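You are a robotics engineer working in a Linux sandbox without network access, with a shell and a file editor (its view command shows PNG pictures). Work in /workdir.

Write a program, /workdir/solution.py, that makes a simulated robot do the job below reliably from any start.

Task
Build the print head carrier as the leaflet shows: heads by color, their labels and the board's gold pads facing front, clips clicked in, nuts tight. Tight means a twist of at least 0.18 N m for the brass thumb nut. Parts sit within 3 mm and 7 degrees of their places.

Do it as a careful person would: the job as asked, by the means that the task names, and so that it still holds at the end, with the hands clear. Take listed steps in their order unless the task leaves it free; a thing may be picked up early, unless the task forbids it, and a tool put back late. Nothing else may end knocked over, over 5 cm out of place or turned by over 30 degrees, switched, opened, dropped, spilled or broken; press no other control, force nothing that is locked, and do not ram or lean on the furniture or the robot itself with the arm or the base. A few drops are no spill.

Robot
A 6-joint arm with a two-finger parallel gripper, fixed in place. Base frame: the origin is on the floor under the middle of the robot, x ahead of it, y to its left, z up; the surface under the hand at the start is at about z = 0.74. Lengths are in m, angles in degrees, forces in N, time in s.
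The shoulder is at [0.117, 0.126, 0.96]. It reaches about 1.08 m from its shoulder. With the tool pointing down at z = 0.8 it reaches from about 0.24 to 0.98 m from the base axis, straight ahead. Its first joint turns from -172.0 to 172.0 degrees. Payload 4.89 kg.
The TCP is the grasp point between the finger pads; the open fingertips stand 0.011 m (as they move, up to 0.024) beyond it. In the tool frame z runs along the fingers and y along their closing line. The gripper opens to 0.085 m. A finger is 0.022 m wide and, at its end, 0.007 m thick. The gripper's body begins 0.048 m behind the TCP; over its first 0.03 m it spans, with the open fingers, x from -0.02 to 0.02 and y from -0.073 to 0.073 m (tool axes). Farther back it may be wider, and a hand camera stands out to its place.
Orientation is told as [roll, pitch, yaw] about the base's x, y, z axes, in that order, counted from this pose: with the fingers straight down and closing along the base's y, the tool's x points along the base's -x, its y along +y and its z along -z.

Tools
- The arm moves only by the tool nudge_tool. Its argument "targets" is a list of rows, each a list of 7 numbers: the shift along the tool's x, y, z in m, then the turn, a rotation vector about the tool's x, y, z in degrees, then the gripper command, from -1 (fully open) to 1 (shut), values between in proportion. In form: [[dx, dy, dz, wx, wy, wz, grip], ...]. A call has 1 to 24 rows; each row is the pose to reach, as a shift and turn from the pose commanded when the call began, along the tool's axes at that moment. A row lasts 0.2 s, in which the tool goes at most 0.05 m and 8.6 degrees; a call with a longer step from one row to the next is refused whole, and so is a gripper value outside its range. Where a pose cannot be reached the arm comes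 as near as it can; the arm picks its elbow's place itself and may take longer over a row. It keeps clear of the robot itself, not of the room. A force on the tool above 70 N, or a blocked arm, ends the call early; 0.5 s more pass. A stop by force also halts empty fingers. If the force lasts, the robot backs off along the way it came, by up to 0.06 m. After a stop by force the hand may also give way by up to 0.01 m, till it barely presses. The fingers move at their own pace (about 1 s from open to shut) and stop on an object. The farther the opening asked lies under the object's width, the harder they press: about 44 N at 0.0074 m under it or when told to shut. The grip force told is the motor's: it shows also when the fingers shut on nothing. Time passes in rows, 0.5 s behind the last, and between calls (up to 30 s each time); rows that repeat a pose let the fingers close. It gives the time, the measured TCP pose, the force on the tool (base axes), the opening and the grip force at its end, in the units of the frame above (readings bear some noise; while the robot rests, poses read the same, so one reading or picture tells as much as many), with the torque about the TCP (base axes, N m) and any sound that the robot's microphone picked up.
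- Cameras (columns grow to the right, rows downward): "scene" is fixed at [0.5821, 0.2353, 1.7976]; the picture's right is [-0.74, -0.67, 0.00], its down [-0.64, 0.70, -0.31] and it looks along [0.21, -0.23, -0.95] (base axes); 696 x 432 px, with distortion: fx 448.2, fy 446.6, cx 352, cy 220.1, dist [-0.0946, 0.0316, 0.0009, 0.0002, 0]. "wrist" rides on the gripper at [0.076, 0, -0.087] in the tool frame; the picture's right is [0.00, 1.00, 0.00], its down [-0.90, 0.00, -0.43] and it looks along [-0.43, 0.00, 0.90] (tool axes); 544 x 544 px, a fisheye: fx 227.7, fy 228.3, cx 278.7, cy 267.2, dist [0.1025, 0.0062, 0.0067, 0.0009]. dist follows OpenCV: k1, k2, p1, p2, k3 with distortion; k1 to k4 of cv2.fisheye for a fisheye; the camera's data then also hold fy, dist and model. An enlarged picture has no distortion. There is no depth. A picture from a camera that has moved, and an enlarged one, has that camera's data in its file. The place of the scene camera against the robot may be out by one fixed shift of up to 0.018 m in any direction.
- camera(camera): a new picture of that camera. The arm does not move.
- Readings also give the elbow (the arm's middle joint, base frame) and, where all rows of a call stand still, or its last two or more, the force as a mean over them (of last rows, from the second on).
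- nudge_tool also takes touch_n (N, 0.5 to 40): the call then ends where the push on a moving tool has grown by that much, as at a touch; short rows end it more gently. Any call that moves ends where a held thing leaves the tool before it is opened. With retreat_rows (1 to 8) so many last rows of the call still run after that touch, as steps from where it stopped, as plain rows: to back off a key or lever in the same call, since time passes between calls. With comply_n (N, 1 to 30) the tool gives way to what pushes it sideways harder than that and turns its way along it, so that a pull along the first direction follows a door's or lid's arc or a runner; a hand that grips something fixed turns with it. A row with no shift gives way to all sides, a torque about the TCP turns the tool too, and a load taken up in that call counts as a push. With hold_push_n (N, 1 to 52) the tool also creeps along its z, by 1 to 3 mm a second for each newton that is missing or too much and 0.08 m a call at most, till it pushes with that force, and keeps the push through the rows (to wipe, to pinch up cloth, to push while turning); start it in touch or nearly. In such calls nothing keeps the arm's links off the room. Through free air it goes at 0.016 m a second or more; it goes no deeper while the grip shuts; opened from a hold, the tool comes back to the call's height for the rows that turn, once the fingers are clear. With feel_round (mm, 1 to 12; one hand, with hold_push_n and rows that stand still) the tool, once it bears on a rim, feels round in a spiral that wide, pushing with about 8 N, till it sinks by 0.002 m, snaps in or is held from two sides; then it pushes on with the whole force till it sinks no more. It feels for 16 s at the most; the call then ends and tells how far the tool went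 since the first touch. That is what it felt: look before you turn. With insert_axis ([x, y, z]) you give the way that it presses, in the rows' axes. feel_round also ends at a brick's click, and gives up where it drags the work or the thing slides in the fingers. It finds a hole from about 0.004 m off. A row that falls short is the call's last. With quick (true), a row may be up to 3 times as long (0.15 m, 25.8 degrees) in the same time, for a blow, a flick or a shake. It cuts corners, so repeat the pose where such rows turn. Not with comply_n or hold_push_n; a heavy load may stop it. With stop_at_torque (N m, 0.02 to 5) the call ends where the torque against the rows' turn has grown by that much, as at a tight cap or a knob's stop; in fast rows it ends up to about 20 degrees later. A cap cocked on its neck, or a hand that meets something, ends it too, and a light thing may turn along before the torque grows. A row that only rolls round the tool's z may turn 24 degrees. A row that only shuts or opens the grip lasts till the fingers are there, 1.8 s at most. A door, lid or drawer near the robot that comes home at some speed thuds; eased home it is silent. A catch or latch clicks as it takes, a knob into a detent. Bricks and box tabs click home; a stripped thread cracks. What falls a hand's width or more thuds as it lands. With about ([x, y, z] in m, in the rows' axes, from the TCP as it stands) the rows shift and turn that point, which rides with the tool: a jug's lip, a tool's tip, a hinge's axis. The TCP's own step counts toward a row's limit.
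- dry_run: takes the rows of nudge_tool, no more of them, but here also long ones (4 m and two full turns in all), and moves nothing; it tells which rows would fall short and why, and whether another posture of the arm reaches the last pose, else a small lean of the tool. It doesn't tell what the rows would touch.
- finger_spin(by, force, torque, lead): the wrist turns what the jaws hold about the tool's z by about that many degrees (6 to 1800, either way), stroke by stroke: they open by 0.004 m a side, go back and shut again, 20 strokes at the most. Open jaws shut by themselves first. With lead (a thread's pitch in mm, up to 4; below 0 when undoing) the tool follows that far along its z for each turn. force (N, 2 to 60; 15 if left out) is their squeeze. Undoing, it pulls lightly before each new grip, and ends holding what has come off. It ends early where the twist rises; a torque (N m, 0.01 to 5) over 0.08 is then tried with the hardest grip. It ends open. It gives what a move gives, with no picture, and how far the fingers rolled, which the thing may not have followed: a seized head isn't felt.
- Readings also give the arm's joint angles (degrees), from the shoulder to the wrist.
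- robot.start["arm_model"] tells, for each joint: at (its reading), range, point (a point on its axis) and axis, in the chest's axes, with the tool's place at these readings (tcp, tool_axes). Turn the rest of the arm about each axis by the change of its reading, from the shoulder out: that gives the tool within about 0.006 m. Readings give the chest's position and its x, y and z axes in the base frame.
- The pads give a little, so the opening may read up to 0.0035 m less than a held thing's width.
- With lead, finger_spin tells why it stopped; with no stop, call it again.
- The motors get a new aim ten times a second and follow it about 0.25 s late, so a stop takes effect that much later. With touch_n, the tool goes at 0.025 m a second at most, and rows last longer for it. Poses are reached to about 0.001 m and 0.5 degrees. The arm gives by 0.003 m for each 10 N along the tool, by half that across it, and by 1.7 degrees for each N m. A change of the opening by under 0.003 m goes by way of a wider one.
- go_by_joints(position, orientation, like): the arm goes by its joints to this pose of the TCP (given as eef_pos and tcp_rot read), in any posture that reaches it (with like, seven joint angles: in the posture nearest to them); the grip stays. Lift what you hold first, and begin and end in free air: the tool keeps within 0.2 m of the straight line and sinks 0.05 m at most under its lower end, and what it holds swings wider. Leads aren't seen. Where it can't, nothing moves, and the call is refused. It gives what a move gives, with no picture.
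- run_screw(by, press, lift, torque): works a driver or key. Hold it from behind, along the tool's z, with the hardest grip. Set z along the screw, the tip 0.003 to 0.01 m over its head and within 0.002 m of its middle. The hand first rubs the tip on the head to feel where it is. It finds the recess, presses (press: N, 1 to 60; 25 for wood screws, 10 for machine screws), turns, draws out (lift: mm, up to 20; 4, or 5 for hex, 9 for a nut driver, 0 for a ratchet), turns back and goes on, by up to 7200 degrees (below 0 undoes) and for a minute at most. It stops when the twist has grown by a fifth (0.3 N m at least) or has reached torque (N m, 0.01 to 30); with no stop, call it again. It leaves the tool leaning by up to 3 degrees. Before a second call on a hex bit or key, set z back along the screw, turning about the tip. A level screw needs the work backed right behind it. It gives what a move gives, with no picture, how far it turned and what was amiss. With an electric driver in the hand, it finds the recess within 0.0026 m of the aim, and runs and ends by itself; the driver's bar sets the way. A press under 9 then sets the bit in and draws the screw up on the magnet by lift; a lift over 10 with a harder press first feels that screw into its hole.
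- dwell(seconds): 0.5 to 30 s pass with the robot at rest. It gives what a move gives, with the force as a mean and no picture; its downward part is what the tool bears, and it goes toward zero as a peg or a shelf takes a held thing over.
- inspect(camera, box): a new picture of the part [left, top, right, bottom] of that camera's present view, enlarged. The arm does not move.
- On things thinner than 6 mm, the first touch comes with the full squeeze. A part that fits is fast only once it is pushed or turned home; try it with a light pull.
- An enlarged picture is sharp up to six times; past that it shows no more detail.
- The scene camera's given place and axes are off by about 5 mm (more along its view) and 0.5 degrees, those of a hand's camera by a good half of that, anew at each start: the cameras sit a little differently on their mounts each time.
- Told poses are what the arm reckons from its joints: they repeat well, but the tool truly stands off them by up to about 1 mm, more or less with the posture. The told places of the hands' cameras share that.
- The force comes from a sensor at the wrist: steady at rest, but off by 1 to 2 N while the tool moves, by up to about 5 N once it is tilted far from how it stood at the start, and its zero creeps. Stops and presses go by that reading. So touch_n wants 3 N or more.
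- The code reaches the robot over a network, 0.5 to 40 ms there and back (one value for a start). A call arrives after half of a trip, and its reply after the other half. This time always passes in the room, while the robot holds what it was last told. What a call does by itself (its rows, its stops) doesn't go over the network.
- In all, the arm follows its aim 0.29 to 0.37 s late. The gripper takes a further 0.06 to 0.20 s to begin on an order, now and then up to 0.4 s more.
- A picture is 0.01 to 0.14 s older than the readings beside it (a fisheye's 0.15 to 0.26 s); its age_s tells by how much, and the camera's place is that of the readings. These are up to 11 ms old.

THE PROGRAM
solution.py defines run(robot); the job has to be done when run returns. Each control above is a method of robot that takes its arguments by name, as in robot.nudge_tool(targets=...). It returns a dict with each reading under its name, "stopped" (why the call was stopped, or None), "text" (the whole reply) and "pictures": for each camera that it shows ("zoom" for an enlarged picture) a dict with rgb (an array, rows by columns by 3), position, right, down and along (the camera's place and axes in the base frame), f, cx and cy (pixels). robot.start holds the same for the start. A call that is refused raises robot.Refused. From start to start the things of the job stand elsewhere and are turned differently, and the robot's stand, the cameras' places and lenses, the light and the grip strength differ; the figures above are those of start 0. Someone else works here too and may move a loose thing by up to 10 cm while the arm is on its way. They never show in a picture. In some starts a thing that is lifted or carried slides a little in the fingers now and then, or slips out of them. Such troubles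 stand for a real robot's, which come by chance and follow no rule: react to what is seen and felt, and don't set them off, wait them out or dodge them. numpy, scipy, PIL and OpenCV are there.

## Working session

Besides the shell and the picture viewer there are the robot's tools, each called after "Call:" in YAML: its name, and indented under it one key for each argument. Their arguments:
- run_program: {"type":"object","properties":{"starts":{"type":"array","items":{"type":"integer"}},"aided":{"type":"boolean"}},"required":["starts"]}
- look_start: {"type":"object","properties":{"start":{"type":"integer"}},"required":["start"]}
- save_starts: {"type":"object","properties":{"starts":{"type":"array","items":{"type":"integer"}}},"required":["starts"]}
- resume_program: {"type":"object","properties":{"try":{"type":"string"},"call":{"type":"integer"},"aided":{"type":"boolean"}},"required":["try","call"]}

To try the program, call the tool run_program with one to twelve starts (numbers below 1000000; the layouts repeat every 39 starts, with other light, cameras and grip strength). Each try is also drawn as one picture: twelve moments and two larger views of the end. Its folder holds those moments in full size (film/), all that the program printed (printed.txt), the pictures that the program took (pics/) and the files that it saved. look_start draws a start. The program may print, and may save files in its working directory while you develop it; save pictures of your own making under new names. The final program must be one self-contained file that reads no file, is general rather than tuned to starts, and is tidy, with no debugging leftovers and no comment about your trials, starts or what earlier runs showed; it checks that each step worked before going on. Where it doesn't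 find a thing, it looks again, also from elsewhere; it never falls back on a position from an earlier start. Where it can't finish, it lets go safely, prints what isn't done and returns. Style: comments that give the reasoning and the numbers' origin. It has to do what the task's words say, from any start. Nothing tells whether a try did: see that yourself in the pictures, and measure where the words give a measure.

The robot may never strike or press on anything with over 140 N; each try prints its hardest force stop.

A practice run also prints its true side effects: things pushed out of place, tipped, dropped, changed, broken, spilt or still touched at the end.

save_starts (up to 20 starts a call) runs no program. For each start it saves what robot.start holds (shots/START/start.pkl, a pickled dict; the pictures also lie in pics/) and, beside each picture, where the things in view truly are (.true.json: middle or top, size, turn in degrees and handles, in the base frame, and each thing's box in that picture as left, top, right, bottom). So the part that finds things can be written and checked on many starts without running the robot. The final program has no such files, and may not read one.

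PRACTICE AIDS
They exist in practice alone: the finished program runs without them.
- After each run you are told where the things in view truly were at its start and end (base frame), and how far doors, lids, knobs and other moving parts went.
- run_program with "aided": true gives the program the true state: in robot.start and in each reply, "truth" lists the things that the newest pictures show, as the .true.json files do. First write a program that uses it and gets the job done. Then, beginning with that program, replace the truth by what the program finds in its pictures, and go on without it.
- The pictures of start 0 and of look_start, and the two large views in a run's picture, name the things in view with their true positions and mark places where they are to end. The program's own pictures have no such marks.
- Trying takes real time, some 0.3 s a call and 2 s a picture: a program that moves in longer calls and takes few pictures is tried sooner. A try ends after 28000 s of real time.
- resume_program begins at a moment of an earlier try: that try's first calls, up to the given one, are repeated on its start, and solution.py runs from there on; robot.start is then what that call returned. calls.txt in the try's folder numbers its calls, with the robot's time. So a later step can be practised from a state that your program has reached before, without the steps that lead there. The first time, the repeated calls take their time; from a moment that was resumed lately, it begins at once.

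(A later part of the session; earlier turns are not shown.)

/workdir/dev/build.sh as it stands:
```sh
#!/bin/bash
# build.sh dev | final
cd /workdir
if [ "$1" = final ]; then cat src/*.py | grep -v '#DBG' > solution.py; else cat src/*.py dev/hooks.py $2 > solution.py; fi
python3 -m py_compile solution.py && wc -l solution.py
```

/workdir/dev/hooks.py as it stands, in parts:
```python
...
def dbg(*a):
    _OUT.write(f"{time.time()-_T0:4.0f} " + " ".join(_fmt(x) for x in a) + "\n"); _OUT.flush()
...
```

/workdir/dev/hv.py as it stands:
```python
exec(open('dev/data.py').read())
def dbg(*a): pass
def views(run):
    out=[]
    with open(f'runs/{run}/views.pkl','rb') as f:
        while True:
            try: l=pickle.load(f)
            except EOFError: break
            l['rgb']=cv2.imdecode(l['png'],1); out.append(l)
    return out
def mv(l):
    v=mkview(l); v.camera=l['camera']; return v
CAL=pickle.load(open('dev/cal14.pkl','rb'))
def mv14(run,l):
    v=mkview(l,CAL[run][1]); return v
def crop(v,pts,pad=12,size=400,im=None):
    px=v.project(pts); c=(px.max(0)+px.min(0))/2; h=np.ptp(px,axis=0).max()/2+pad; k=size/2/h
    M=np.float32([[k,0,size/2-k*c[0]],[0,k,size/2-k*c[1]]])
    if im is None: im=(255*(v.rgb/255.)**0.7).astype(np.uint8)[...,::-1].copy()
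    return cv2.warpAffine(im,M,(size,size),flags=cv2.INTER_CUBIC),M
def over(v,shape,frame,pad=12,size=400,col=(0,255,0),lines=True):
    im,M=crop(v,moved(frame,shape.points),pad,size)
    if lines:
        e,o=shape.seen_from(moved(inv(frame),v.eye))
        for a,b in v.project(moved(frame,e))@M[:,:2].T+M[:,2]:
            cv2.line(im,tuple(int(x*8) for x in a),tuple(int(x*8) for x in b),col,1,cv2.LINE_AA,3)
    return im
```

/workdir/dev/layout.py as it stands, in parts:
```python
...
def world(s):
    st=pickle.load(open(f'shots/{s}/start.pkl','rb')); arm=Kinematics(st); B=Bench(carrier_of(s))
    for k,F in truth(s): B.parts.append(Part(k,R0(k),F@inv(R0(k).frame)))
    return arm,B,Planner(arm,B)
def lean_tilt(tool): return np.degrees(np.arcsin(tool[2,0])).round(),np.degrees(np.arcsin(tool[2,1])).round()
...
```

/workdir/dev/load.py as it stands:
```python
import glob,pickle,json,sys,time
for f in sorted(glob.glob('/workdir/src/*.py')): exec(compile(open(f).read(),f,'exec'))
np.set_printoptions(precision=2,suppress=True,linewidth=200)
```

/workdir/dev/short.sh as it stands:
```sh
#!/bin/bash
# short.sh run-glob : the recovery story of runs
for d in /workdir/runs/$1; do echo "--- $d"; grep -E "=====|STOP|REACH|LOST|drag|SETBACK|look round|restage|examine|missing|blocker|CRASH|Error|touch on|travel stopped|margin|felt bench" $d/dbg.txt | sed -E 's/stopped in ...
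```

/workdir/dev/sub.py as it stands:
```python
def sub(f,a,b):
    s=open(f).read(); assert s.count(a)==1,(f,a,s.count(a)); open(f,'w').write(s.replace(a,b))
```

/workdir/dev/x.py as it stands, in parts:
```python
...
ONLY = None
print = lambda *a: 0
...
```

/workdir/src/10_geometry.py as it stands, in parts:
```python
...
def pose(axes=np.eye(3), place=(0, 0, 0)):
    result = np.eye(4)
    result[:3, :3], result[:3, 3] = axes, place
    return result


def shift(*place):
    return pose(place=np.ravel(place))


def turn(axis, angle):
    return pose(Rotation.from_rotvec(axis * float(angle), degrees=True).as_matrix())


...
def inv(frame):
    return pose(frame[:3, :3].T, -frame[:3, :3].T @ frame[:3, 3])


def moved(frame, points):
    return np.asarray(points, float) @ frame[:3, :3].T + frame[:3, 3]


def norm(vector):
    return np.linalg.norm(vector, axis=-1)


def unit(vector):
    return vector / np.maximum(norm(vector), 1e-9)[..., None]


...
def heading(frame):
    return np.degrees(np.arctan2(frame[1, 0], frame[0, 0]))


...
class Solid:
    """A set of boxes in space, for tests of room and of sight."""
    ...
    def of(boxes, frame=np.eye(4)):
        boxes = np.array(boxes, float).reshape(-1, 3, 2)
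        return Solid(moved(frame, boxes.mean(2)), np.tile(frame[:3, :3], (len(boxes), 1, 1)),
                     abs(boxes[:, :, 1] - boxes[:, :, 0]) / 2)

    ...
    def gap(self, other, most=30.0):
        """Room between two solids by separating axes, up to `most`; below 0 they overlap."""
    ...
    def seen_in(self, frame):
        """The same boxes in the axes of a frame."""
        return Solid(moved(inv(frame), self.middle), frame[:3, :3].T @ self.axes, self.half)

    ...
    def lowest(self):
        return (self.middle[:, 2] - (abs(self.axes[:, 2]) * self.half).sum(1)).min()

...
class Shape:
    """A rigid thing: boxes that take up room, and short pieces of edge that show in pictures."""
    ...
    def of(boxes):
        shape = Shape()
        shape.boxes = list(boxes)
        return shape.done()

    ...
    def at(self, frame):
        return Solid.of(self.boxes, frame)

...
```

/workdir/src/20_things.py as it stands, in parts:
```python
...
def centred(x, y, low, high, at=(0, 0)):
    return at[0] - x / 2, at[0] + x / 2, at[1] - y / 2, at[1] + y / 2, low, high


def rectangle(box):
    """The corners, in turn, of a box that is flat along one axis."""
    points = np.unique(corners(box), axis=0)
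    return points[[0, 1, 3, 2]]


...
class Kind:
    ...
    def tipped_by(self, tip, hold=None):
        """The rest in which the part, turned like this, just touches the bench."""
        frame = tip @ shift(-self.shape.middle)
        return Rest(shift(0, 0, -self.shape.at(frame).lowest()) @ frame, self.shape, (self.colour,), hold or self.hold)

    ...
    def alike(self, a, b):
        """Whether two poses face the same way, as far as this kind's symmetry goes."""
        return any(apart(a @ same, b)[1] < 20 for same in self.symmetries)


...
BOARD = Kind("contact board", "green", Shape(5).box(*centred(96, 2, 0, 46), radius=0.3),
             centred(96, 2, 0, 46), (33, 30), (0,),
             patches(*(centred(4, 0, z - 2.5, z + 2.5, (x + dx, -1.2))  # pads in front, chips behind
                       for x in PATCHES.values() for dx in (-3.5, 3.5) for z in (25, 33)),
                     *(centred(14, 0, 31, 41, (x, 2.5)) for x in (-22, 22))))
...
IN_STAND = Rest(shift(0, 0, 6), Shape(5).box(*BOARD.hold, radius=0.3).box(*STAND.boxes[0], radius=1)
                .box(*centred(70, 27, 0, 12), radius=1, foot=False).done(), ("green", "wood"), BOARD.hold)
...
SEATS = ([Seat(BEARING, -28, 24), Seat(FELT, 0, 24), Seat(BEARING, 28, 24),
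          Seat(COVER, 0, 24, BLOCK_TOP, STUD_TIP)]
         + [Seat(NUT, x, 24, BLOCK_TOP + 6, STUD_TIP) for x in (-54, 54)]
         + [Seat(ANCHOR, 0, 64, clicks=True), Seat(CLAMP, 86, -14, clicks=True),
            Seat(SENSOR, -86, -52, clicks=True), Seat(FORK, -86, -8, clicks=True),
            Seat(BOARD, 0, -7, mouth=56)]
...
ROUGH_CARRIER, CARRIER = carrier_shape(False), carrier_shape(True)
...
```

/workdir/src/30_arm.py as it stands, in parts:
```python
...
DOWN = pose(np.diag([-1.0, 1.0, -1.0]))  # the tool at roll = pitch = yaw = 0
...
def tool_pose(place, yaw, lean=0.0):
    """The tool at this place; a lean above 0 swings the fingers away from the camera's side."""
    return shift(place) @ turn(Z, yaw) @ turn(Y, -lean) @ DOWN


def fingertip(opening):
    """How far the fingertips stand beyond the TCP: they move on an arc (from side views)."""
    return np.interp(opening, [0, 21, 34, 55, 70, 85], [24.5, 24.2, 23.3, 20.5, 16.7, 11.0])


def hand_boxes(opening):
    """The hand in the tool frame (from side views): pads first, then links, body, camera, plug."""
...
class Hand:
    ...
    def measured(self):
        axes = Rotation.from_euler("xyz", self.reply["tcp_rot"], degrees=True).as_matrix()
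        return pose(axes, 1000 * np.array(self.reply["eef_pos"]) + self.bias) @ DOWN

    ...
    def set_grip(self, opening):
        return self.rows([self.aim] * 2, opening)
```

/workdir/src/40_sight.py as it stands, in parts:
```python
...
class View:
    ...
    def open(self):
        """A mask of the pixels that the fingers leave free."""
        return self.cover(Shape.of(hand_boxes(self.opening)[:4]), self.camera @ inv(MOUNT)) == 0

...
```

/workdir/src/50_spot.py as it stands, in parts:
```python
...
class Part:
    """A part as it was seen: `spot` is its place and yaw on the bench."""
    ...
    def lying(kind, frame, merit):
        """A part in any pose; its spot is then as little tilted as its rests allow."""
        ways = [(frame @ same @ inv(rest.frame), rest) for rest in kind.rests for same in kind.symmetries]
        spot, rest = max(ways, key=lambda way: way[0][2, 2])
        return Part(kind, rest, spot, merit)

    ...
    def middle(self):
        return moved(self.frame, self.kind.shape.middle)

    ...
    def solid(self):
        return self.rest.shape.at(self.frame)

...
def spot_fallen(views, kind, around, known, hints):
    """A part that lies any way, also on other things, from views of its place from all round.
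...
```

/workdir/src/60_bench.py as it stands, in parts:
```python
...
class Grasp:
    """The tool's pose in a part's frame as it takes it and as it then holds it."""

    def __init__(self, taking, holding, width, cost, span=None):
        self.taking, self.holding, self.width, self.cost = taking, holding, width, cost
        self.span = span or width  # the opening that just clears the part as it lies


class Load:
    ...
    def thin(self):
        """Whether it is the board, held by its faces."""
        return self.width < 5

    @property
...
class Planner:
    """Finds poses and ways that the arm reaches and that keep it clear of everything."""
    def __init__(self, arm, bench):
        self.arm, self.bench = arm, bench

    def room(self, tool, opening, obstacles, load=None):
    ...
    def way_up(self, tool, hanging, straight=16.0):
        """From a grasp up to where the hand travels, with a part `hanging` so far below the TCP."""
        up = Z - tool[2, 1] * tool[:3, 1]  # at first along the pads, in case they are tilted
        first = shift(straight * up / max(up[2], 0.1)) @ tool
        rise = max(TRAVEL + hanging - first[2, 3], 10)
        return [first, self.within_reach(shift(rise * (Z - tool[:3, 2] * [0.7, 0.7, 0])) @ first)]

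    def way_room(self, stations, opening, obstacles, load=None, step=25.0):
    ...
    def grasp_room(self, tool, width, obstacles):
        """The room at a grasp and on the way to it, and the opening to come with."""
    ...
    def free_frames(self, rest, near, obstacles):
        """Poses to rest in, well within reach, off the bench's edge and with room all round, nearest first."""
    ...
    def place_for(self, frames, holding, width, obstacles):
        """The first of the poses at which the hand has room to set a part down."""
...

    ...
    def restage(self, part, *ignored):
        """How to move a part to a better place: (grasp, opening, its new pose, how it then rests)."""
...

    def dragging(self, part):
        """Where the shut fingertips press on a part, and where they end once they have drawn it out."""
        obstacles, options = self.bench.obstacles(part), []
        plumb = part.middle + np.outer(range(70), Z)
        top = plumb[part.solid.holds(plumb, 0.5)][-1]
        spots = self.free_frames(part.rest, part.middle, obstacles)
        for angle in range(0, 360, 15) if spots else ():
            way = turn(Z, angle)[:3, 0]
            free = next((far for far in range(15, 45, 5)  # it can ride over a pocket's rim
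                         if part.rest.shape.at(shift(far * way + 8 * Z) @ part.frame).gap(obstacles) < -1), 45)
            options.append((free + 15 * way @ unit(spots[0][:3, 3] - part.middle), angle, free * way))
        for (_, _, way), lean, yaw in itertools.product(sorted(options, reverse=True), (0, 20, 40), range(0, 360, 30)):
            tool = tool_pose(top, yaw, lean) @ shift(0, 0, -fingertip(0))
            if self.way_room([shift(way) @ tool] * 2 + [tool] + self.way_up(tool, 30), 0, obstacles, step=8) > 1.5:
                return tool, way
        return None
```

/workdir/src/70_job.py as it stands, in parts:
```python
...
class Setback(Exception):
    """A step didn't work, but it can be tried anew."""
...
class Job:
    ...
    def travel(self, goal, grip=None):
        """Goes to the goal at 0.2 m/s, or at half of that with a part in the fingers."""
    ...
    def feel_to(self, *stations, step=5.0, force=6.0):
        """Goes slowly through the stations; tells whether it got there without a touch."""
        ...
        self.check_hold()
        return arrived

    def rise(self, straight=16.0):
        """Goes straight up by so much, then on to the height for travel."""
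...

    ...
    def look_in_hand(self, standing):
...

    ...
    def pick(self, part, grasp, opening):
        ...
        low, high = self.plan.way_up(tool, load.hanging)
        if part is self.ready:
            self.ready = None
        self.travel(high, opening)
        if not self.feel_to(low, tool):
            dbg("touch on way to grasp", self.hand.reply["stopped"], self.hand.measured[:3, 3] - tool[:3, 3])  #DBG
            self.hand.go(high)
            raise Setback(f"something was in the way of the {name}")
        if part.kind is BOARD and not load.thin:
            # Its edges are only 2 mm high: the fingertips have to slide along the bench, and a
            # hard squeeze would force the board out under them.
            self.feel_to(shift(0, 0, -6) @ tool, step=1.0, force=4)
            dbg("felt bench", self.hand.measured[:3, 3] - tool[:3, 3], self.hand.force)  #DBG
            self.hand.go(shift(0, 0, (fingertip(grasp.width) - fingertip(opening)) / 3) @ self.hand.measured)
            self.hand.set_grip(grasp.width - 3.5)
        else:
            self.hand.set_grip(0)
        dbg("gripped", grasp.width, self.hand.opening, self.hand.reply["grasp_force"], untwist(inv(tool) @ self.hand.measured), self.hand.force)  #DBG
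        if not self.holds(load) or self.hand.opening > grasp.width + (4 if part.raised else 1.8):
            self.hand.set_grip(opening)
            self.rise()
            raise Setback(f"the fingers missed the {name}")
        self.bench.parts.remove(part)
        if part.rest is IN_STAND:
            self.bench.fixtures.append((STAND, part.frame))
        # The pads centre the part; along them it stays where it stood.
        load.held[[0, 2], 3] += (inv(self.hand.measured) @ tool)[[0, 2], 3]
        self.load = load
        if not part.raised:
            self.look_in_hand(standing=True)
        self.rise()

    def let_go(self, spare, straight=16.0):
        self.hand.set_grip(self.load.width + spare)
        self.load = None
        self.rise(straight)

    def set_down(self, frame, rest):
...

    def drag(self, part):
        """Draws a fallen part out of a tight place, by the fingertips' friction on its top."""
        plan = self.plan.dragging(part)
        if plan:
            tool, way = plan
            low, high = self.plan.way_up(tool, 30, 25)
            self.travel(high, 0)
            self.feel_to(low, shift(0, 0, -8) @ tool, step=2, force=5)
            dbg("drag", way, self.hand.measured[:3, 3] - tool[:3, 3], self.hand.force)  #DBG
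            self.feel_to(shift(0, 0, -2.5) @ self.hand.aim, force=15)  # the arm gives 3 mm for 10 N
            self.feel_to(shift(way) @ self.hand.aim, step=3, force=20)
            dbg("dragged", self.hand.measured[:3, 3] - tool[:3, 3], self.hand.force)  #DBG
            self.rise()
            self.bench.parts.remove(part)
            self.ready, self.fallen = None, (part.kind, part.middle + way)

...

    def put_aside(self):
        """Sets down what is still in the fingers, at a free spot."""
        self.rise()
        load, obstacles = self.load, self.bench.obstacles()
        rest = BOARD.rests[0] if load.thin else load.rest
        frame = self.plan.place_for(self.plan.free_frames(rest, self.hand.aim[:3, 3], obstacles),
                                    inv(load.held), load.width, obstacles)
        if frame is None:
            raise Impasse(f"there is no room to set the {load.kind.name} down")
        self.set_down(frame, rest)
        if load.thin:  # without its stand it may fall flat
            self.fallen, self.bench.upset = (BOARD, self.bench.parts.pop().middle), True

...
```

View /workdir/dev/m.png

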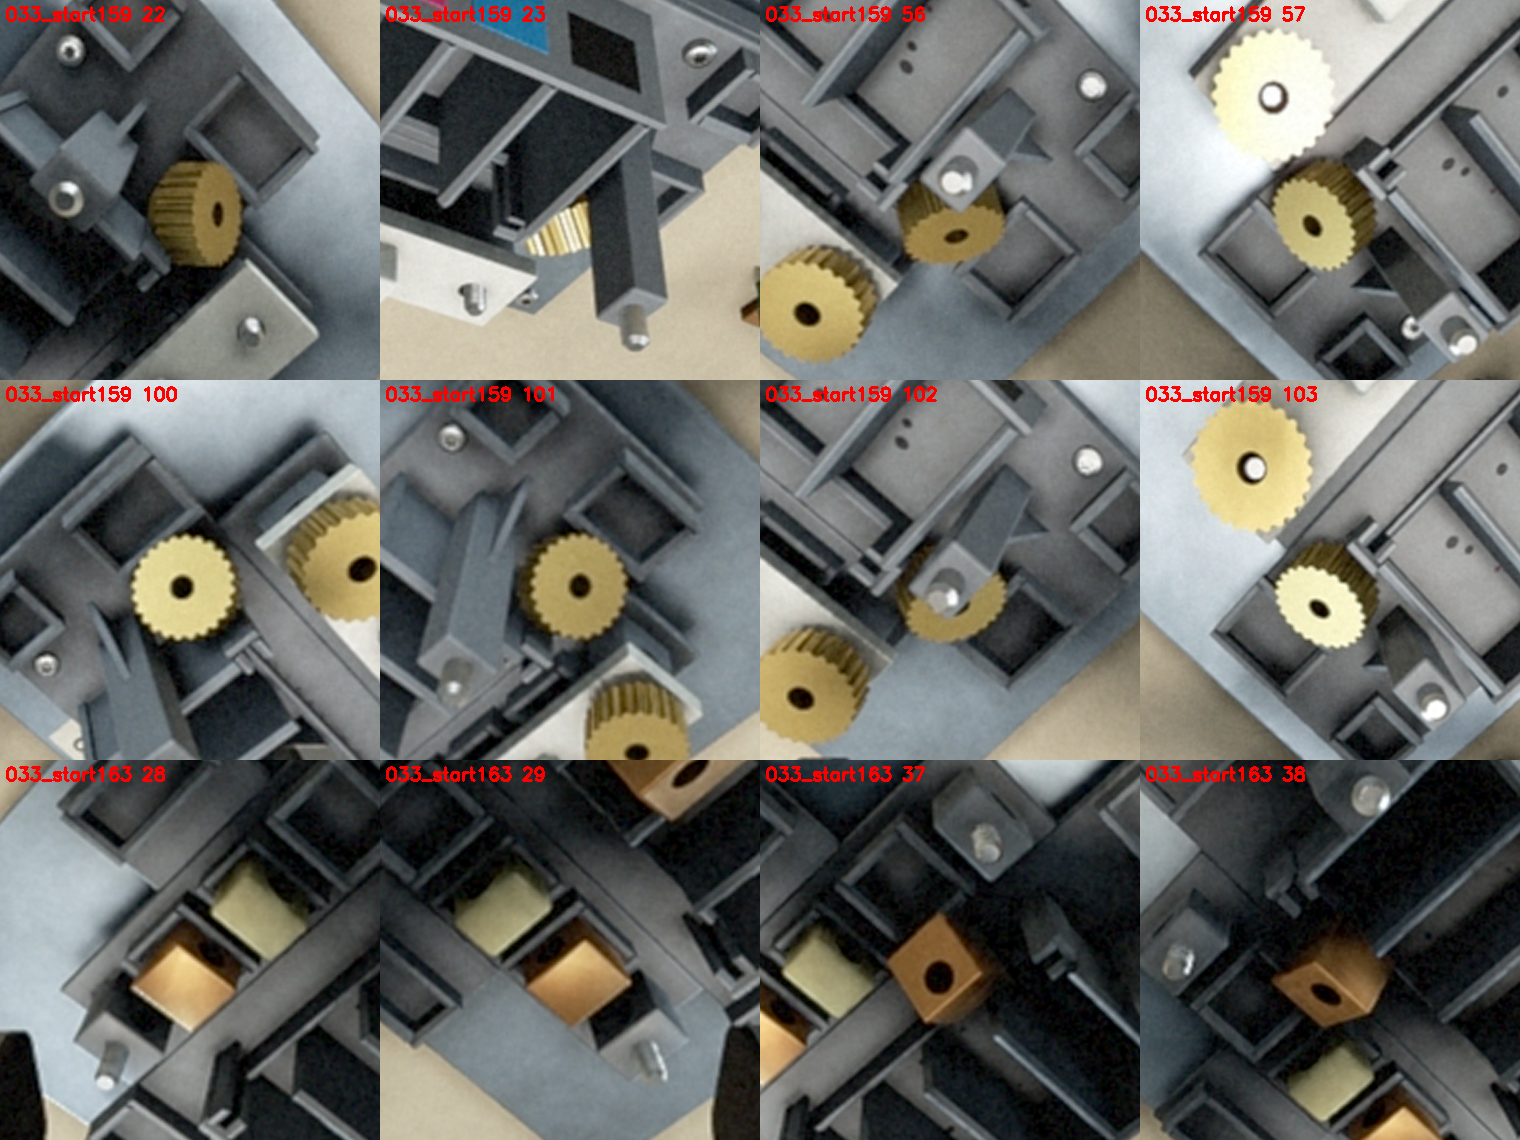

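```bash
cd /workdir && cp -r src dev/src_033 && python3 - <<'E'
s=open('src/60_bench.py').read()
i=s.index('    def dragging(self, part):')
s=s[:i]+'''    def raking(self, part):
        """How to sweep a part out of a tight place with a fingertip: (opening, the tool's start, its way).

        The tip goes down behind the part, the deeper the better. If there is no room for that, it
        bears on the part's top. The strokes are drawn at random, so that no two tries are alike.
        """
        obstacles, strokes = self.bench.obstacles(part), []
        top, spots = -part.solid.seen_in(DOWN).lowest(), self.free_frames(part.rest, part.middle, obstacles)
        for angle in range(0, 360, 15) if spots else ():
            way = turn(Z, angle)[:3, 0]
            free = next((far for far in range(15, 45, 5)  # it can ride over a pocket's rim
                         if part.rest.shape.at(shift(far * way + 8 * Z) @ part.frame).gap(obstacles) < -1), 45)
            merit = free + 10 * way @ unit(spots[0][:3, 3] - part.middle)
            for luck, depth, *angles in self.random.uniform([0, 2, 0, -45, -10], [20, 12, 360, 45, 30], (80, 5)):
                strokes.append((merit + luck + 2 * depth, depth, *angles, free * way))
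        for behind, stroke in itertools.product((True, False), sorted(strokes, key=itemgetter(0), reverse=True)):
            _, depth, yaw, lean, tilt, way = stroke
            opening = 60 if behind and tilt > 10 else 0  # one finger alone is half as thick
            tool = tool_pose((0, 0, 0), yaw, lean) @ turn(X, -tilt)
            tip = min(moved(tool, Shape.of(hand_boxes(opening)[:2]).points), key=itemgetter(2))
            tip = moved(tool, [0, opening and opening / 2 + 3.6, fingertip(opening)]) * [1, 1, 0] + tip * Z
            tool = shift([*part.middle[:2], top - (depth if behind else 2)] - tip) @ tool
            start = next((t for t in (shift(-far * unit(way)) @ tool for far in range(0, 80, 2))
                          if not behind or Solid.of(hand_boxes(opening), t).gap(part.solid) > 1.5), tool)
            stations = [shift(way) @ tool] * 2 + [start] + self.way_up(start, 30)
            if self.way_room(stations, opening, obstacles, step=6) > 1.2:
                return opening, start, stations[0], behind, depth
        return None
'''
s=s.replace('''        self.arm, self.bench = arm, bench
''','''        self.arm, self.bench, self.random = arm, bench, np.random.default_rng(0)
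''')
open('src/60_bench.py','w').write(s)
E
cat > dev/f8.py <<'E'
exec(open('dev/layout.py').read())
import os
CASES=[('031_start81',29,3),('031_start85',17,7),('033_start159',22,3),('033_start159',56,3),('033_start163',37,7)]
L=views('032_start128'); R=[i for i,l in enumerate(L) if l['tag']=='round' and l['kind']=='encoder fork']; CASES.append(('032_start128',R[0],11))
if not os.path.exists('dev/wedges.pkl'):
    out=[]
    for run,i,s in CASES:
        LL=views(run); l=LL[i]; kind=KINDS[l['kind']]; arm,B,P=world(s); B.carrier=l['carrier']; B.fixtures=[(CARRIER,B.carrier)]
        fitted={'031_start81':[3,6,7,8][:l['n']],'032_start128':[3,7,8],'033_start159':[3,4][:l['n']],'033_start163':[0,1]}.get(run,[3]); B.fitted=[SEATS[k] for k in fitted]
        B.parts=[]
        p=spot_fallen([mv(m) for m in LL[i:i+4]],kind,l['at'],B.obstacles(),[]); out.append((run,s,fitted,B.carrier,kind.name,p.frame))
    pickle.dump(out,open('dev/wedges.pkl','wb'))
for run,s,fitted,carrier,name,frame in pickle.load(open('dev/wedges.pkl','rb')):
    arm,B,P=world(s); B.carrier=carrier; B.fixtures=[(CARRIER,carrier)]; B.fitted=[SEATS[k] for k in fitted]
    p=Part.lying(KINDS[name],frame,1); B.parts=[p]; print(run,name,moved(inv(carrier),p.middle), 'restage',bool(P.restage(p)))
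    for _ in range(3):
        t0=time.time(); d=P.raking(p); print('   ',d and (d[0],np.array(lean_tilt(d[1])),B.carrier[:3,:3].T@(d[2]-d[1])[:3,3],d[3],round(d[4],1)),round(time.time()-t0,1))
E
python3 dev/f8.py
```

```text
031_start81 cable clamp [64.93 -3.51 41.41] restage True
    (60, array([-18.,  16.]), array([22.47, 38.99,  0.  ]), True, np.float64(11.8)) 0.1
    (60, array([28., 16.]), array([31.79, 31.85,  0.  ]), True, np.float64(11.6)) 0.1
    (60, array([33., 20.]), array([31.79, 31.85,  0.  ]), True, np.float64(10.2)) 0.1
031_start85 contact board [16.59 24.62 66.9 ] restage True
    (60, array([12., 21.]), array([43.46, 11.69,  0.  ]), True, np.float64(11.3)) 0.1
    (60, array([10., 13.]), array([ 43.48, -11.6 ,   0.  ]), True, np.float64(10.7)) 0.1
    (0, array([12.,  8.]), array([ 73.65, -42.43,   0.  ]), True, np.float64(11.6)) 0.1
033_start159 brass thumb nut [-61.98  -6.72  39.2 ] restage False
    (60, array([-7., 27.]), array([-43.48,  11.61,   0.  ]), True, np.float64(11.5)) 0.1
    (60, array([-8., 12.]), array([-38.99,  22.47,   0.  ]), True, np.float64(9.9)) 0.2
    (60, array([ 1., 21.]), array([-43.48,  11.61,   0.  ]), True, np.float64(11.9)) 0.1
033_start159 brass thumb nut [-66.57  -7.89  42.15] restage False
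    (60, array([-7., 27.]), array([-43.48,  11.61,   0.  ]), True, np.float64(11.5)) 0.1
    (60, array([-8., 12.]), array([-38.99,  22.47,   0.  ]), True, np.float64(9.9)) 0.3
    (60, array([ 1., 21.]), array([-43.48,  11.61,   0.  ]), True, np.float64(11.9)) 0.2
033_start163 rod bearing [21.44  1.97 38.1 ] restage False
    (60, array([-33.,  24.]), array([ 0.05, 45.  ,  0.  ]), True, np.float64(11.7)) 0.1
    (60, array([17., 15.]), array([ 0.05, 45.  ,  0.  ]), True, np.float64(11.3)) 0.1
    (60, array([37., 12.]), array([ 0.05, 45.  ,  0.  ]), True, np.float64(10.6)) 0.1
032_start128 encoder fork [-67.89 -11.29  37.59] restage False
    (60, array([-7., 27.]), array([-43.46,  11.68,   0.  ]), True, np.float64(11.5)) 0.1
    (60, array([-8., 12.]), array([-38.96,  22.53,   0.  ]), True, np.float64(9.9)) 0.2
    (60, array([ 1., 21.]), array([-43.46,  11.68,   0.  ]), True, np.float64(11.9)) 0.1
```

```bash
cd /workdir && python3 - <<'E'
exec(open('dev/sub.py').read())
sub('src/60_bench.py','''            tool = tool_pose((0, 0, 0), yaw, lean) @ turn(X, -tilt)
            tip = min(moved(tool, Shape.of(hand_boxes(opening)[:2]).points), key=itemgetter(2))
            tip = moved(tool, [0, opening and opening / 2 + 3.6, fingertip(opening)]) * [1, 1, 0] + tip * Z
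            tool = shift([*part.middle[:2], top - (depth if behind else 2)] - tip) @ tool
''','''            tool = tool_pose((0, 0, 0), yaw, lean) @ turn(X, tilt)
            tip = max(moved(tool, rectangle(centred(22, 0, *[fingertip(opening)] * 2, (0, opening / 2)))), key=lambda p: -p[2])
            tool = shift([*part.middle[:2], top - (depth if behind else 2)] - tip) @ tool
''')
sub('src/60_bench.py','''            tip = max(moved(tool, rectangle(centred(22, 0, *[fingertip(opening)] * 2, (0, opening / 2)))), key=lambda p: -p[2])
''','''            tip = moved(tool, [-np.clip(lean / 2, -9, 9), opening / 2, fingertip(opening)])
''')
E
python3 - <<'E'
exec(open('/workdir/dev/load.py').read())
for lean in (30,-30):
    t=tool_pose((0,0,0),0,lean)@turn(X,20); print(moved(t,[[-9,30,20],[9,30,20],[0,-30,20]]))
E
python3 dev/f8.py
```

```text
[[ 22.32  21.35 -20.66]
 [  6.73  21.35 -29.66]
 [  4.27 -35.03  -7.39]]
[[ -6.73  21.35 -29.66]
 [-22.32  21.35 -20.66]
 [ -4.27 -35.03  -7.39]]
031_start81 cable clamp [64.93 -3.51 41.41] restage True
    (60, array([ 40., -20.]), array([12.98,  7.51,  0.  ]), True, np.float64(10.8)) 2.4
    (60, array([  7., -13.]), array([  5.97, -22.21,   0.  ]), True, np.float64(7.0)) 3.6
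    (60, array([ 10., -18.]), array([ 39.61, -10.58,   0.  ]), True, np.float64(4.4)) 2.3
031_start85 contact board [16.59 24.62 66.9 ] restage True
    (0, array([-3.,  7.]), array([ 99.52, -26.56,   0.  ]), True, np.float64(9.0)) 0.7
    (60, array([ -1., -23.]), array([ 91.79, -24.5 ,   0.  ]), True, np.float64(8.5)) 0.3
    (60, array([ -0., -20.]), array([ 89.25, -51.41,   0.  ]), True, np.float64(8.3)) 0.5
033_start159 brass thumb nut [-61.98  -6.72  39.2 ] restage False
    (60, array([-31.,  -9.]), array([  5.45, -20.28,   0.  ]), True, np.float64(3.3)) 7.4
    (60, array([-35., -17.]), array([  0.02, -23.  ,   0.  ]), True, np.float64(2.8)) 13.9
    (60, array([-32., -20.]), array([ 11.52, -19.91,   0.  ]), True, np.float64(6.2)) 9.7
033_start159 brass thumb nut [-66.57  -7.89  42.15] restage False
    (60, array([ 24., -12.]), array([14.48, 25.13,  0.  ]), True, np.float64(6.8)) 7.0
    (60, array([-12., -12.]), array([ 13.52, -23.37,   0.  ]), True, np.float64(10.7)) 5.4
    (60, array([ 14., -29.]), array([ 12.52, -21.64,   0.  ]), True, np.float64(3.1)) 8.1
033_start163 rod bearing [21.44  1.97 38.1 ] restage False
    (60, array([  3., -16.]), array([41.  , -0.04,  0.  ]), True, np.float64(6.2)) 3.0
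    (60, array([ -7., -24.]), array([-73.  ,   0.08,   0.  ]), True, np.float64(3.0)) 2.5
    (60, array([  7., -16.]), array([-65.  ,   0.07,   0.  ]), True, np.float64(2.1)) 2.9
032_start128 encoder fork [-67.89 -11.29  37.59] restage False
    (60, array([ 24., -12.]), array([14.52, 25.1 ,  0.  ]), True, np.float64(6.8)) 5.6
    (60, array([ 26., -18.]), array([16.52, 28.57,  0.  ]), True, np.float64(6.2)) 6.5
    (60, array([-12., -24.]), array([30.32, 17.48,  0.  ]), True, np.float64(10.0)) 5.9
```

```bash
cd /workdir && python3 - <<'E'
exec(open('dev/sub.py').read())
sub('src/60_bench.py','[-np.clip(lean / 2, -9, 9)','[np.clip(lean / 2, -9, 9)')
sub('src/60_bench.py','''range(15, 45, 5)  # it can''','''range(5, 45, 5)  # it can''')
sub('src/60_bench.py','''            for luck, depth, *angles in self.random.uniform([0, 2, 0, -45, -10], [20, 12, 360, 45, 30], (80, 5)):
''','''            draws = self.random.uniform([0, 2, 0, -50, -10], [20, 12, 360, 50, 35], (150 * (free > 15), 5))
            for luck, depth, *angles in draws:
''')
E
python3 dev/f8.py
```

```text
031_start81 cable clamp [64.93 -3.51 41.41] restage True
    None 0.0
    None 0.0
    None 0.0
031_start85 contact board [16.59 24.62 66.9 ] restage True
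    (0, array([ 7., -6.]), array([107.25, -28.63,   0.  ]), True, np.float64(10.3)) 0.3
    (0, array([-37.,   2.]), array([107.19,  28.83,   0.  ]), True, np.float64(10.2)) 0.4
    (0, array([-7.,  0.]), array([111.  ,   0.11,   0.  ]), True, np.float64(10.6)) 0.3
033_start159 brass thumb nut [-61.98  -6.72  39.2 ] restage False
    (60, array([ 26., -17.]), array([-51.07, -29.54,   0.  ]), True, np.float64(2.8)) 6.5
    (60, array([-43.,  -8.]), array([-40.27, -40.34,   0.  ]), True, np.float64(2.2)) 6.5
    (0, array([50., -8.]), array([-45.  ,  -0.04,   0.  ]), False, np.float64(10.4)) 7.2
033_start159 brass thumb nut [-66.57  -7.89  42.15] restage False
    (0, array([-39.,  -5.]), array([-43.46, -11.68,   0.  ]), False, np.float64(11.3)) 6.7
    (0, array([1., 1.]), array([-38.99,  22.47,   0.  ]), False, np.float64(11.0)) 6.5
    (0, array([ -6., -24.]), array([-45.  ,  -0.04,   0.  ]), False, np.float64(11.7)) 6.7
033_start163 rod bearing [21.44  1.97 38.1 ] restage False
    (60, array([ 40., -11.]), array([13.77, 51.18,  0.  ]), True, np.float64(2.5)) 3.0
    (60, array([ 43., -11.]), array([22.54, 38.95,  0.  ]), True, np.float64(3.7)) 2.4
    (60, array([-28., -17.]), array([13.77, 51.18,  0.  ]), True, np.float64(3.9)) 2.0
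032_start128 encoder fork [-67.89 -11.29  37.59] restage False
    (60, array([-48., -11.]), array([-37.45,  37.5 ,   0.  ]), True, np.float64(2.1)) 4.6
    (0, array([-38.,  -2.]), array([-47.34, -12.65,   0.  ]), True, np.float64(2.4)) 4.8
    (60, array([ 28., -16.]), array([-44.15,  25.53,   0.  ]), True, np.float64(3.7)) 3.0
```

```bash
cd /workdir && python3 - <<'E'
s=open('src/60_bench.py').read()
i=s.index('    def raking(self, part):')
open('dev/raking.txt','w').write(s[i:])
s=s[:i]+'''    def pinch(self, part):
        """Any hold on a wedged part, however small or askew: (grasp, opening).

        The holds are drawn at random, so that no two tries are alike, and rated by how much of the
        part faces each pad within 30 degrees, which the rubber's friction allows.
        """
        shape, obstacles, options = part.kind.shape, self.bench.obstacles(part), []
        body, (points, areas) = part.frame @ shift(shape.middle), shape.skin
        for yaw, lean, tilt in self.random.uniform([0, -50, -40], [360, 50, 40], (20000, 3)):
            tips = tool_pose(moved(body, self.random.normal(self.random.choice(points), 4)), yaw, lean) @ turn(X, tilt)
            (x, y, z), facing = moved(inv(tips) @ body, points).T, areas @ body[:3, :3].T @ tips[:3, 1]
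            between = (abs(x) < 11) & (z < 0) & (z > -37)
            area = min((side * facing)[between & (side * facing > 0.87 * norm(areas))].sum() for side in (1, -1))
            if area > 20:
                y = y[(abs(x) < 14) & (z < 3)]
                options.append((area, tips @ shift(0, (y.max() + y.min()) / 2, -fingertip(np.ptp(y))), np.ptp(y)))
        for area, tool, span in sorted(options, key=itemgetter(0), reverse=True):
            room, opening = self.grasp_room(tool, span, obstacles) if span < 60 else (0, 0)
            if room > 0.8 and Solid.of(hand_boxes(opening), tool).gap(part.solid) > 0.5:
                return tool, span, opening, area, len(options)
        return None
'''
open('src/60_bench.py','w').write(s)
s=open('dev/f8.py').read()
i=s.index('        t0=time.time(); d=P.raking')
s=s[:i]+"        t0=time.time(); d=P.pinch(p); print('   ',d and (np.array(lean_tilt(d[0])),heading(d[0])-heading(carrier),np.array(d[1:])),round(time.time()-t0,1))\n"
open('dev/f8.py','w').write(s)
E
python3 dev/f8.py
```

```text
031_start81 cable clamp [64.93 -3.51 41.41] restage True
    (array([-22.,  33.]), np.float64(-27.857462926186855), array([  32.08,   39.08,   40.84, 5371.  ])) 6.8
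    (array([-12.,  13.]), np.float64(233.50693364887428), array([  18.52,   25.52,   52.51, 5384.  ])) 4.1
    (array([-5., 29.]), np.float64(-12.35240272584555), array([  32.39,   39.39,   39.9 , 5346.  ])) 4.2
031_start85 contact board [16.59 24.62 66.9 ] restage True
    (array([ 44., -18.]), np.float64(158.03556062270806), array([  47.37,   61.37,   71.87, 1834.  ])) 2.0
    (array([45., 16.]), np.float64(20.688679361113998), array([  47.55,   61.55,   71.8 , 1867.  ])) 1.9
    (array([50., 21.]), np.float64(26.55862626518463), array([  46.32,   60.32,   71.9 , 1871.  ])) 1.9
033_start159 brass thumb nut [-61.98  -6.72  39.2 ] restage False
    None 4.8
    None 4.9
    None 4.8
033_start159 brass thumb nut [-66.57  -7.89  42.15] restage False
    (array([ -0., -37.]), np.float64(222.187960286237), array([  19.78,   26.78,   31.92, 5633.  ])) 4.9
    (array([13., 36.]), np.float64(83.3971466613281), array([  20.24,   27.24,   31.96, 5710.  ])) 5.0
    (array([ 9., 35.]), np.float64(77.5167068095984), array([  20.02,   27.02,   31.98, 5842.  ])) 5.0
033_start163 rod bearing [21.44  1.97 38.1 ] restage False
    (array([-13.,   7.]), np.float64(-77.42456761155194), array([  21.89,   28.89,   51.93, 4818.  ])) 4.4
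    (array([-6., -4.]), np.float64(-78.38283009246436), array([  21.3 ,   35.3 ,   35.44, 4943.  ])) 4.5
    (array([-26.,  -3.]), np.float64(116.59828007578247), array([  24.68,   31.68,   49.06, 4874.  ])) 4.9
032_start128 encoder fork [-67.89 -11.29  37.59] restage False
    (array([6., 2.]), np.float64(-9.67959699200523), array([  22.91,   36.91,   84.66, 5176.  ])) 5.0
    (array([-46.,   5.]), np.float64(169.764273923858), array([  23.21,   30.21,   50.6 , 5232.  ])) 5.2
    (array([-45.,  11.]), np.float64(159.25098734080103), array([  24.37,   31.37,   49.45, 5330.  ])) 5.2
```

```bash
cd /workdir && python3 - <<'E'
exec(open('dev/sub.py').read())
s=open('src/60_bench.py').read()
i=s.index('    def pinch(self, part):')
s=s[:i]+'''    def pinch(self, part):
        """As restage(), for a wedged part: by any hold, however small or askew.

        The holds are drawn at random, so that no two tries are alike, and rated by how much of the
        part faces each pad within 30 degrees, which the rubber's friction allows.
        """
        shape, obstacles, holds = part.kind.shape, self.bench.obstacles(part), []
        body, (points, areas) = part.frame @ shift(shape.middle), shape.skin
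        for yaw, lean, tilt in self.random.uniform([0, -50, -40], [360, 50, 40], (20000, 3)):
            place = moved(body, self.random.normal(self.random.choice(points), 4))
            tips = tool_pose(place, yaw, lean) @ turn(X, tilt)
            (x, y, z), facing = moved(inv(tips) @ body, points).T, areas @ body[:3, :3].T @ tips[:3, 1]
            between = (abs(x) < 11) & (z < 0) & (z > -37)  # the pads' extent
            area = min(f[between & (f > 0.87 * norm(areas))].sum() for f in (facing, -facing))
            y = y[(abs(x) < 14) & (z < 3)]
            if area > 20 and np.ptp(y) < 60:
                holds.append((area, tips @ shift(0, (y.max() + y.min()) / 2, -fingertip(np.ptp(y))), np.ptp(y)))
        rest = part.kind.tipped_by(pose(part.frame[:3, :3]))
        frames = self.free_frames(rest, part.middle, obstacles)
        for _, tool, span in sorted(holds, key=itemgetter(0), reverse=True):
            room, opening = self.grasp_room(tool, span, obstacles)
            if room > 0.8 and Solid.of(hand_boxes(opening), tool).gap(part.solid) > 0.5:
                hold = inv(part.frame) @ tool
                frame = self.place_for([shift(0, 0, z) @ f for z in (0, 8) for f in frames], hold, span, obstacles)
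                if frame is not None:
                    return Grasp(hold, hold, 0, 0, span), opening, frame, rest
        return None

    def dragging(self, part):
        """Where the shut fingertips press on a part, and the way they draw it; chance varies that."""
        obstacles, options = self.bench.obstacles(part), []
        plumb = part.middle + np.outer(range(70), Z)
        top = plumb[part.solid.holds(plumb, 0.5)][-1]
        spots = self.free_frames(part.rest, part.middle, obstacles)
        for angle in range(0, 360, 15) if spots else ():
            way = turn(Z, angle)[:3, 0]
            free = next((far for far in range(15, 45, 5)  # it can ride over a pocket's rim
                         if part.rest.shape.at(shift(far * way + 8 * Z) @ part.frame).gap(obstacles) < -1), 45)
            merit = free + 15 * way @ unit(spots[0][:3, 3] - part.middle) + self.random.uniform(0, 30)
            options.append((merit, free * way))
        options.sort(key=itemgetter(0), reverse=True)
        for (_, way), lean, yaw in itertools.product(options, (0, 20, 40), range(0, 360, 30)):
            tool = tool_pose(top, yaw, lean) @ shift(0, 0, -fingertip(0))
            if self.way_room([shift(way) @ tool] * 2 + [tool] + self.way_up(tool, 30), 0, obstacles, step=8) > 1.5:
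                return tool, way
        return None
'''
open('src/60_bench.py','w').write(s)
sub('src/60_bench.py','''    """The tool's pose in a part's frame as it takes it and as it then holds it."""
''','''    """The tool's pose in a part's frame as it takes it and as it then holds it; a width of 0 isn't known."""
''')
sub('src/60_bench.py','''        return self.width < 5
''','''        return 0 < self.width < 5
''')
sub('src/70_job.py','''        if part.kind is BOARD and not load.thin:''','''        if part.kind is BOARD and grasp.width > 5:''')
sub('src/70_job.py','''self.hand.opening > grasp.width + (4 if part.raised else 1.8):''','''self.hand.opening > (grasp.width or grasp.span) + (4 if part.raised else 1.8):''')
sub('src/70_job.py','''        if not part.raised:
            self.look_in_hand(standing=True)''','''        if grasp.width and not part.raised:
            self.look_in_hand(standing=True)''')
sub('src/70_job.py','''        self.hand.set_grip(self.load.width + spare)
''','''        self.hand.set_grip((self.load.width or self.hand.opening) + spare)
''')
s=open('src/70_job.py').read()
i=s.index('    def drag(self, part):'); j=s.index('    def put_aside(self):')
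s=s[:i]+'''    def pry(self, part):
        """Gets a wedged part out by any hold, or else by the fingertips' friction on its top."""
        plan = self.plan.pinch(part)
        stroke = not plan and self.plan.dragging(part)
        dbg("pry", plan and (plan[0].span, plan[1], part.frame[2, :3] @ plan[0].taking[:3, :3]), stroke and stroke[1])  #DBG
        if plan:
            self.move(part, plan)
            self.fallen = part.kind, self.bench.parts.pop().middle
        elif stroke:
            tool, way = stroke
            low, high = self.plan.way_up(tool, 30, 25)
            self.travel(high, 0)
            self.feel_to(low, shift(0, 0, -8) @ tool, step=2, force=5)
            self.feel_to(shift(0, 0, -2.5) @ self.hand.aim, force=15)  # the arm gives 3 mm for 10 N
            dbg("drag", way, self.hand.measured[:3, 3] - tool[:3, 3], self.hand.force)  #DBG
            self.feel_to(shift(way) @ self.hand.aim, step=3, force=20)
            self.rise()
            self.bench.parts.remove(part)
            self.ready, self.fallen = None, (part.kind, part.middle + way)

    def move(self, part, plan):
        if not plan:
            if self.bench.upset and part.rest is not IN_STAND:
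                self.pry(part)
            raise Setback(f"there was no proper hold on the {part.kind.name}")
        grasp, opening, frame, rest = plan
        dbg("restage", grasp.cost, opening, frame[:3, 3], part.rest.tipped, rest.tipped, part.frame[2, :3] @ grasp.taking[:3, :3])  #DBG
        self.pick(part, grasp, opening)
        self.set_down(frame, rest)

'''+s[j:]
open('src/70_job.py','w').write(s)
sub('src/70_job.py','''                                    inv(load.held), load.width, obstacles)
        if frame is None:''','''                                    inv(load.held), self.hand.opening, obstacles)
        if frame is None:''')
s=open('dev/f8.py').read()
i=s.index('        t0=time.time(); d=P.pinch')
s=s[:i]+"        t0=time.time(); d=P.pinch(p); print('   ',d and (np.array(lean_tilt(p.frame@d[0].taking)),d[0].span,d[1],d[2][:3,3]),round(time.time()-t0,1))\n"
open('dev/f8.py','w').write(s.replace('range(3)','range(1)'))
E
python3 dev/f8.py; cat dev/drop2.py; sed -i 's/drag|/drag|pry|/' dev/short.sh
```

```text
031_start81 cable clamp [64.93 -3.51 41.41] restage True
    (array([-22.,  33.]), np.float64(32.08373657002424), np.float64(39.08373657002424), array([ 802.2 , -187.55,  768.12])) 4.2
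031_start85 contact board [16.59 24.62 66.9 ] restage True
    (array([  7., -16.]), np.float64(46.57450367753559), np.float64(60.57450367753559), array([739.61, -43.99, 763.24])) 2.4
033_start159 brass thumb nut [-61.98  -6.72  39.2 ] restage False
    None 4.9
033_start159 brass thumb nut [-66.57  -7.89  42.15] restage False
    (array([ -0., -37.]), np.float64(19.777928807097584), np.float64(26.777928807097584), array([809.89, 237.61, 760.17])) 5.3
033_start163 rod bearing [21.44  1.97 38.1 ] restage False
    (array([-13.,   7.]), np.float64(21.889835253543446), np.float64(28.889835253543446), array([703.6 , -22.16, 747.28])) 4.5
032_start128 encoder fork [-67.89 -11.29  37.59] restage False
    (array([6., 2.]), np.float64(22.91476556493405), np.float64(36.91476556493405), array([765.04, 338.15, 759.76])) 4.1
# experiment: let go of each part once (where: 'bench' = on the way, 'seat' = above its seat), to practise the recovery
_rng = np.random.default_rng(int(time.time()*1000) % 100000)
_insert, _dropped = Job.insert, set()
def _ins(self, seat, goal, offsets):
    where = DROP(seat)
    if seat not in _dropped and where:
        _dropped.add(seat); load = self.load
        high = self.plan.way_up(goal @ inv(load.held), load.hanging, seat.entry + 4)[1]
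        if where == 'bench': high = self.plan.backdrop(high, load)
        if where == 'free':
            f = self.plan.free_frames(BOARD.rests[1], self.hand.aim[:3, 3], self.bench.obstacles())[0]
            high = shift(*(f[:2, 3] - self.hand.aim[:2, 3]), 0) @ self.hand.aim
        self.travel(self.plan.within_reach(shift(*_rng.uniform(-15, 15, 2), 0) @ high))
        if TUMBLE:
            for _ in range(50):
                axis = X if seat.kind in (BOARD, LATCH, COVER) or _rng.random() < .5 else Y
                t = shift(0, 0, -30) @ self.hand.aim @ turn(Z, _rng.uniform(-60, 60)) @ turn(axis, _rng.choice([-1, 1]) * (25 if seat.kind is BOARD else 62 if seat.kind in (LATCH, COVER) else 55))
                if self.plan.way_room([self.hand.aim, t], load.width + 30, self.bench.obstacles(), load) > 5: break
            else: t = self.hand.aim
            back = self.hand.aim; self.hand.go(t)
        self.hand.set_grip(load.width + 25)
        if TUMBLE: self.hand.go(back)
        self.hand.set_grip(0)
        self.check_hold()
    return _insert(self, seat, goal, offsets)
Job.insert = _ins
_fit0 = Job.fit
Job.fit = lambda self, seat: _fit0(self, seat) if ONLY is None or SEATS.index(seat) in ONLY else None
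ONLY = None
print = lambda *a: 0
_survey0 = Job.survey
def _survey(self, *a):
    first = not self.bench.parts and not self.bench.fitted and not hasattr(self, "layout")
    _survey0(self, *a)
    if first:
        mine = np.array([p.frame[:2, 3] for p in self.bench.parts if p.kind in (BOARD, COVER, LATCH)])
        self.layout = min(LAYOUTS, key=lambda s: sum(norm(mine - q).min() for q in LAYOUTS[s]))
        dbg("layout", self.layout); globals().update(CONFIG.get(self.layout, dict(DROP=lambda seat: None)))
        if FLIP: self.top, self.bench.upset = -Z, True
FLIP = False
Job.survey = _survey
```

```bash
cd /workdir && (cat dev/drop2.py dev/layouts.txt; cat <<'E'
LIMIT = 2200
PINCH = False
_restage0 = Planner.restage
Planner.restage = lambda self, part, *a: None if PINCH and part.raised else _restage0(self, part, *a)
def C(only, where, tumble=False, skip=(), **kw): return dict(ONLY=only, TUMBLE=tumble, DROP=lambda seat: None if SEATS.index(seat) in skip else where, **kw)
CONFIG = {0: C([0, 1, 2], 'seat', PINCH=True), 1: C([0, 1, 2], 'seat'), 2: C([3, 4, 5], 'seat', skip=[3], PINCH=True), 3: C([3, 4, 5], 'seat', skip=[3]),
  4: C([3, 6, 7, 8, 9], 'seat', skip=[3], PINCH=True), 5: C([3, 6, 7, 8, 9], 'seat', skip=[3]), 6: C([3, 10, 11, 12, 13], 'seat', skip=[3, 10], PINCH=True),
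  7: C([3, 10, 13, 14, 15], 'seat', skip=[3, 10]), 8: C([0, 2, 3, 10], 'seat', skip=[0, 2], PINCH=True), 9: C([3, 4, 7, 9], 'seat', skip=[3]), 10: C([0, 1, 2, 6], 'seat'), 11: C([3, 5, 7, 9], 'seat', skip=[3])}
E
) > dev/x.py && dev/build.sh dev dev/x.py
```

```text
2172 solution.py
```

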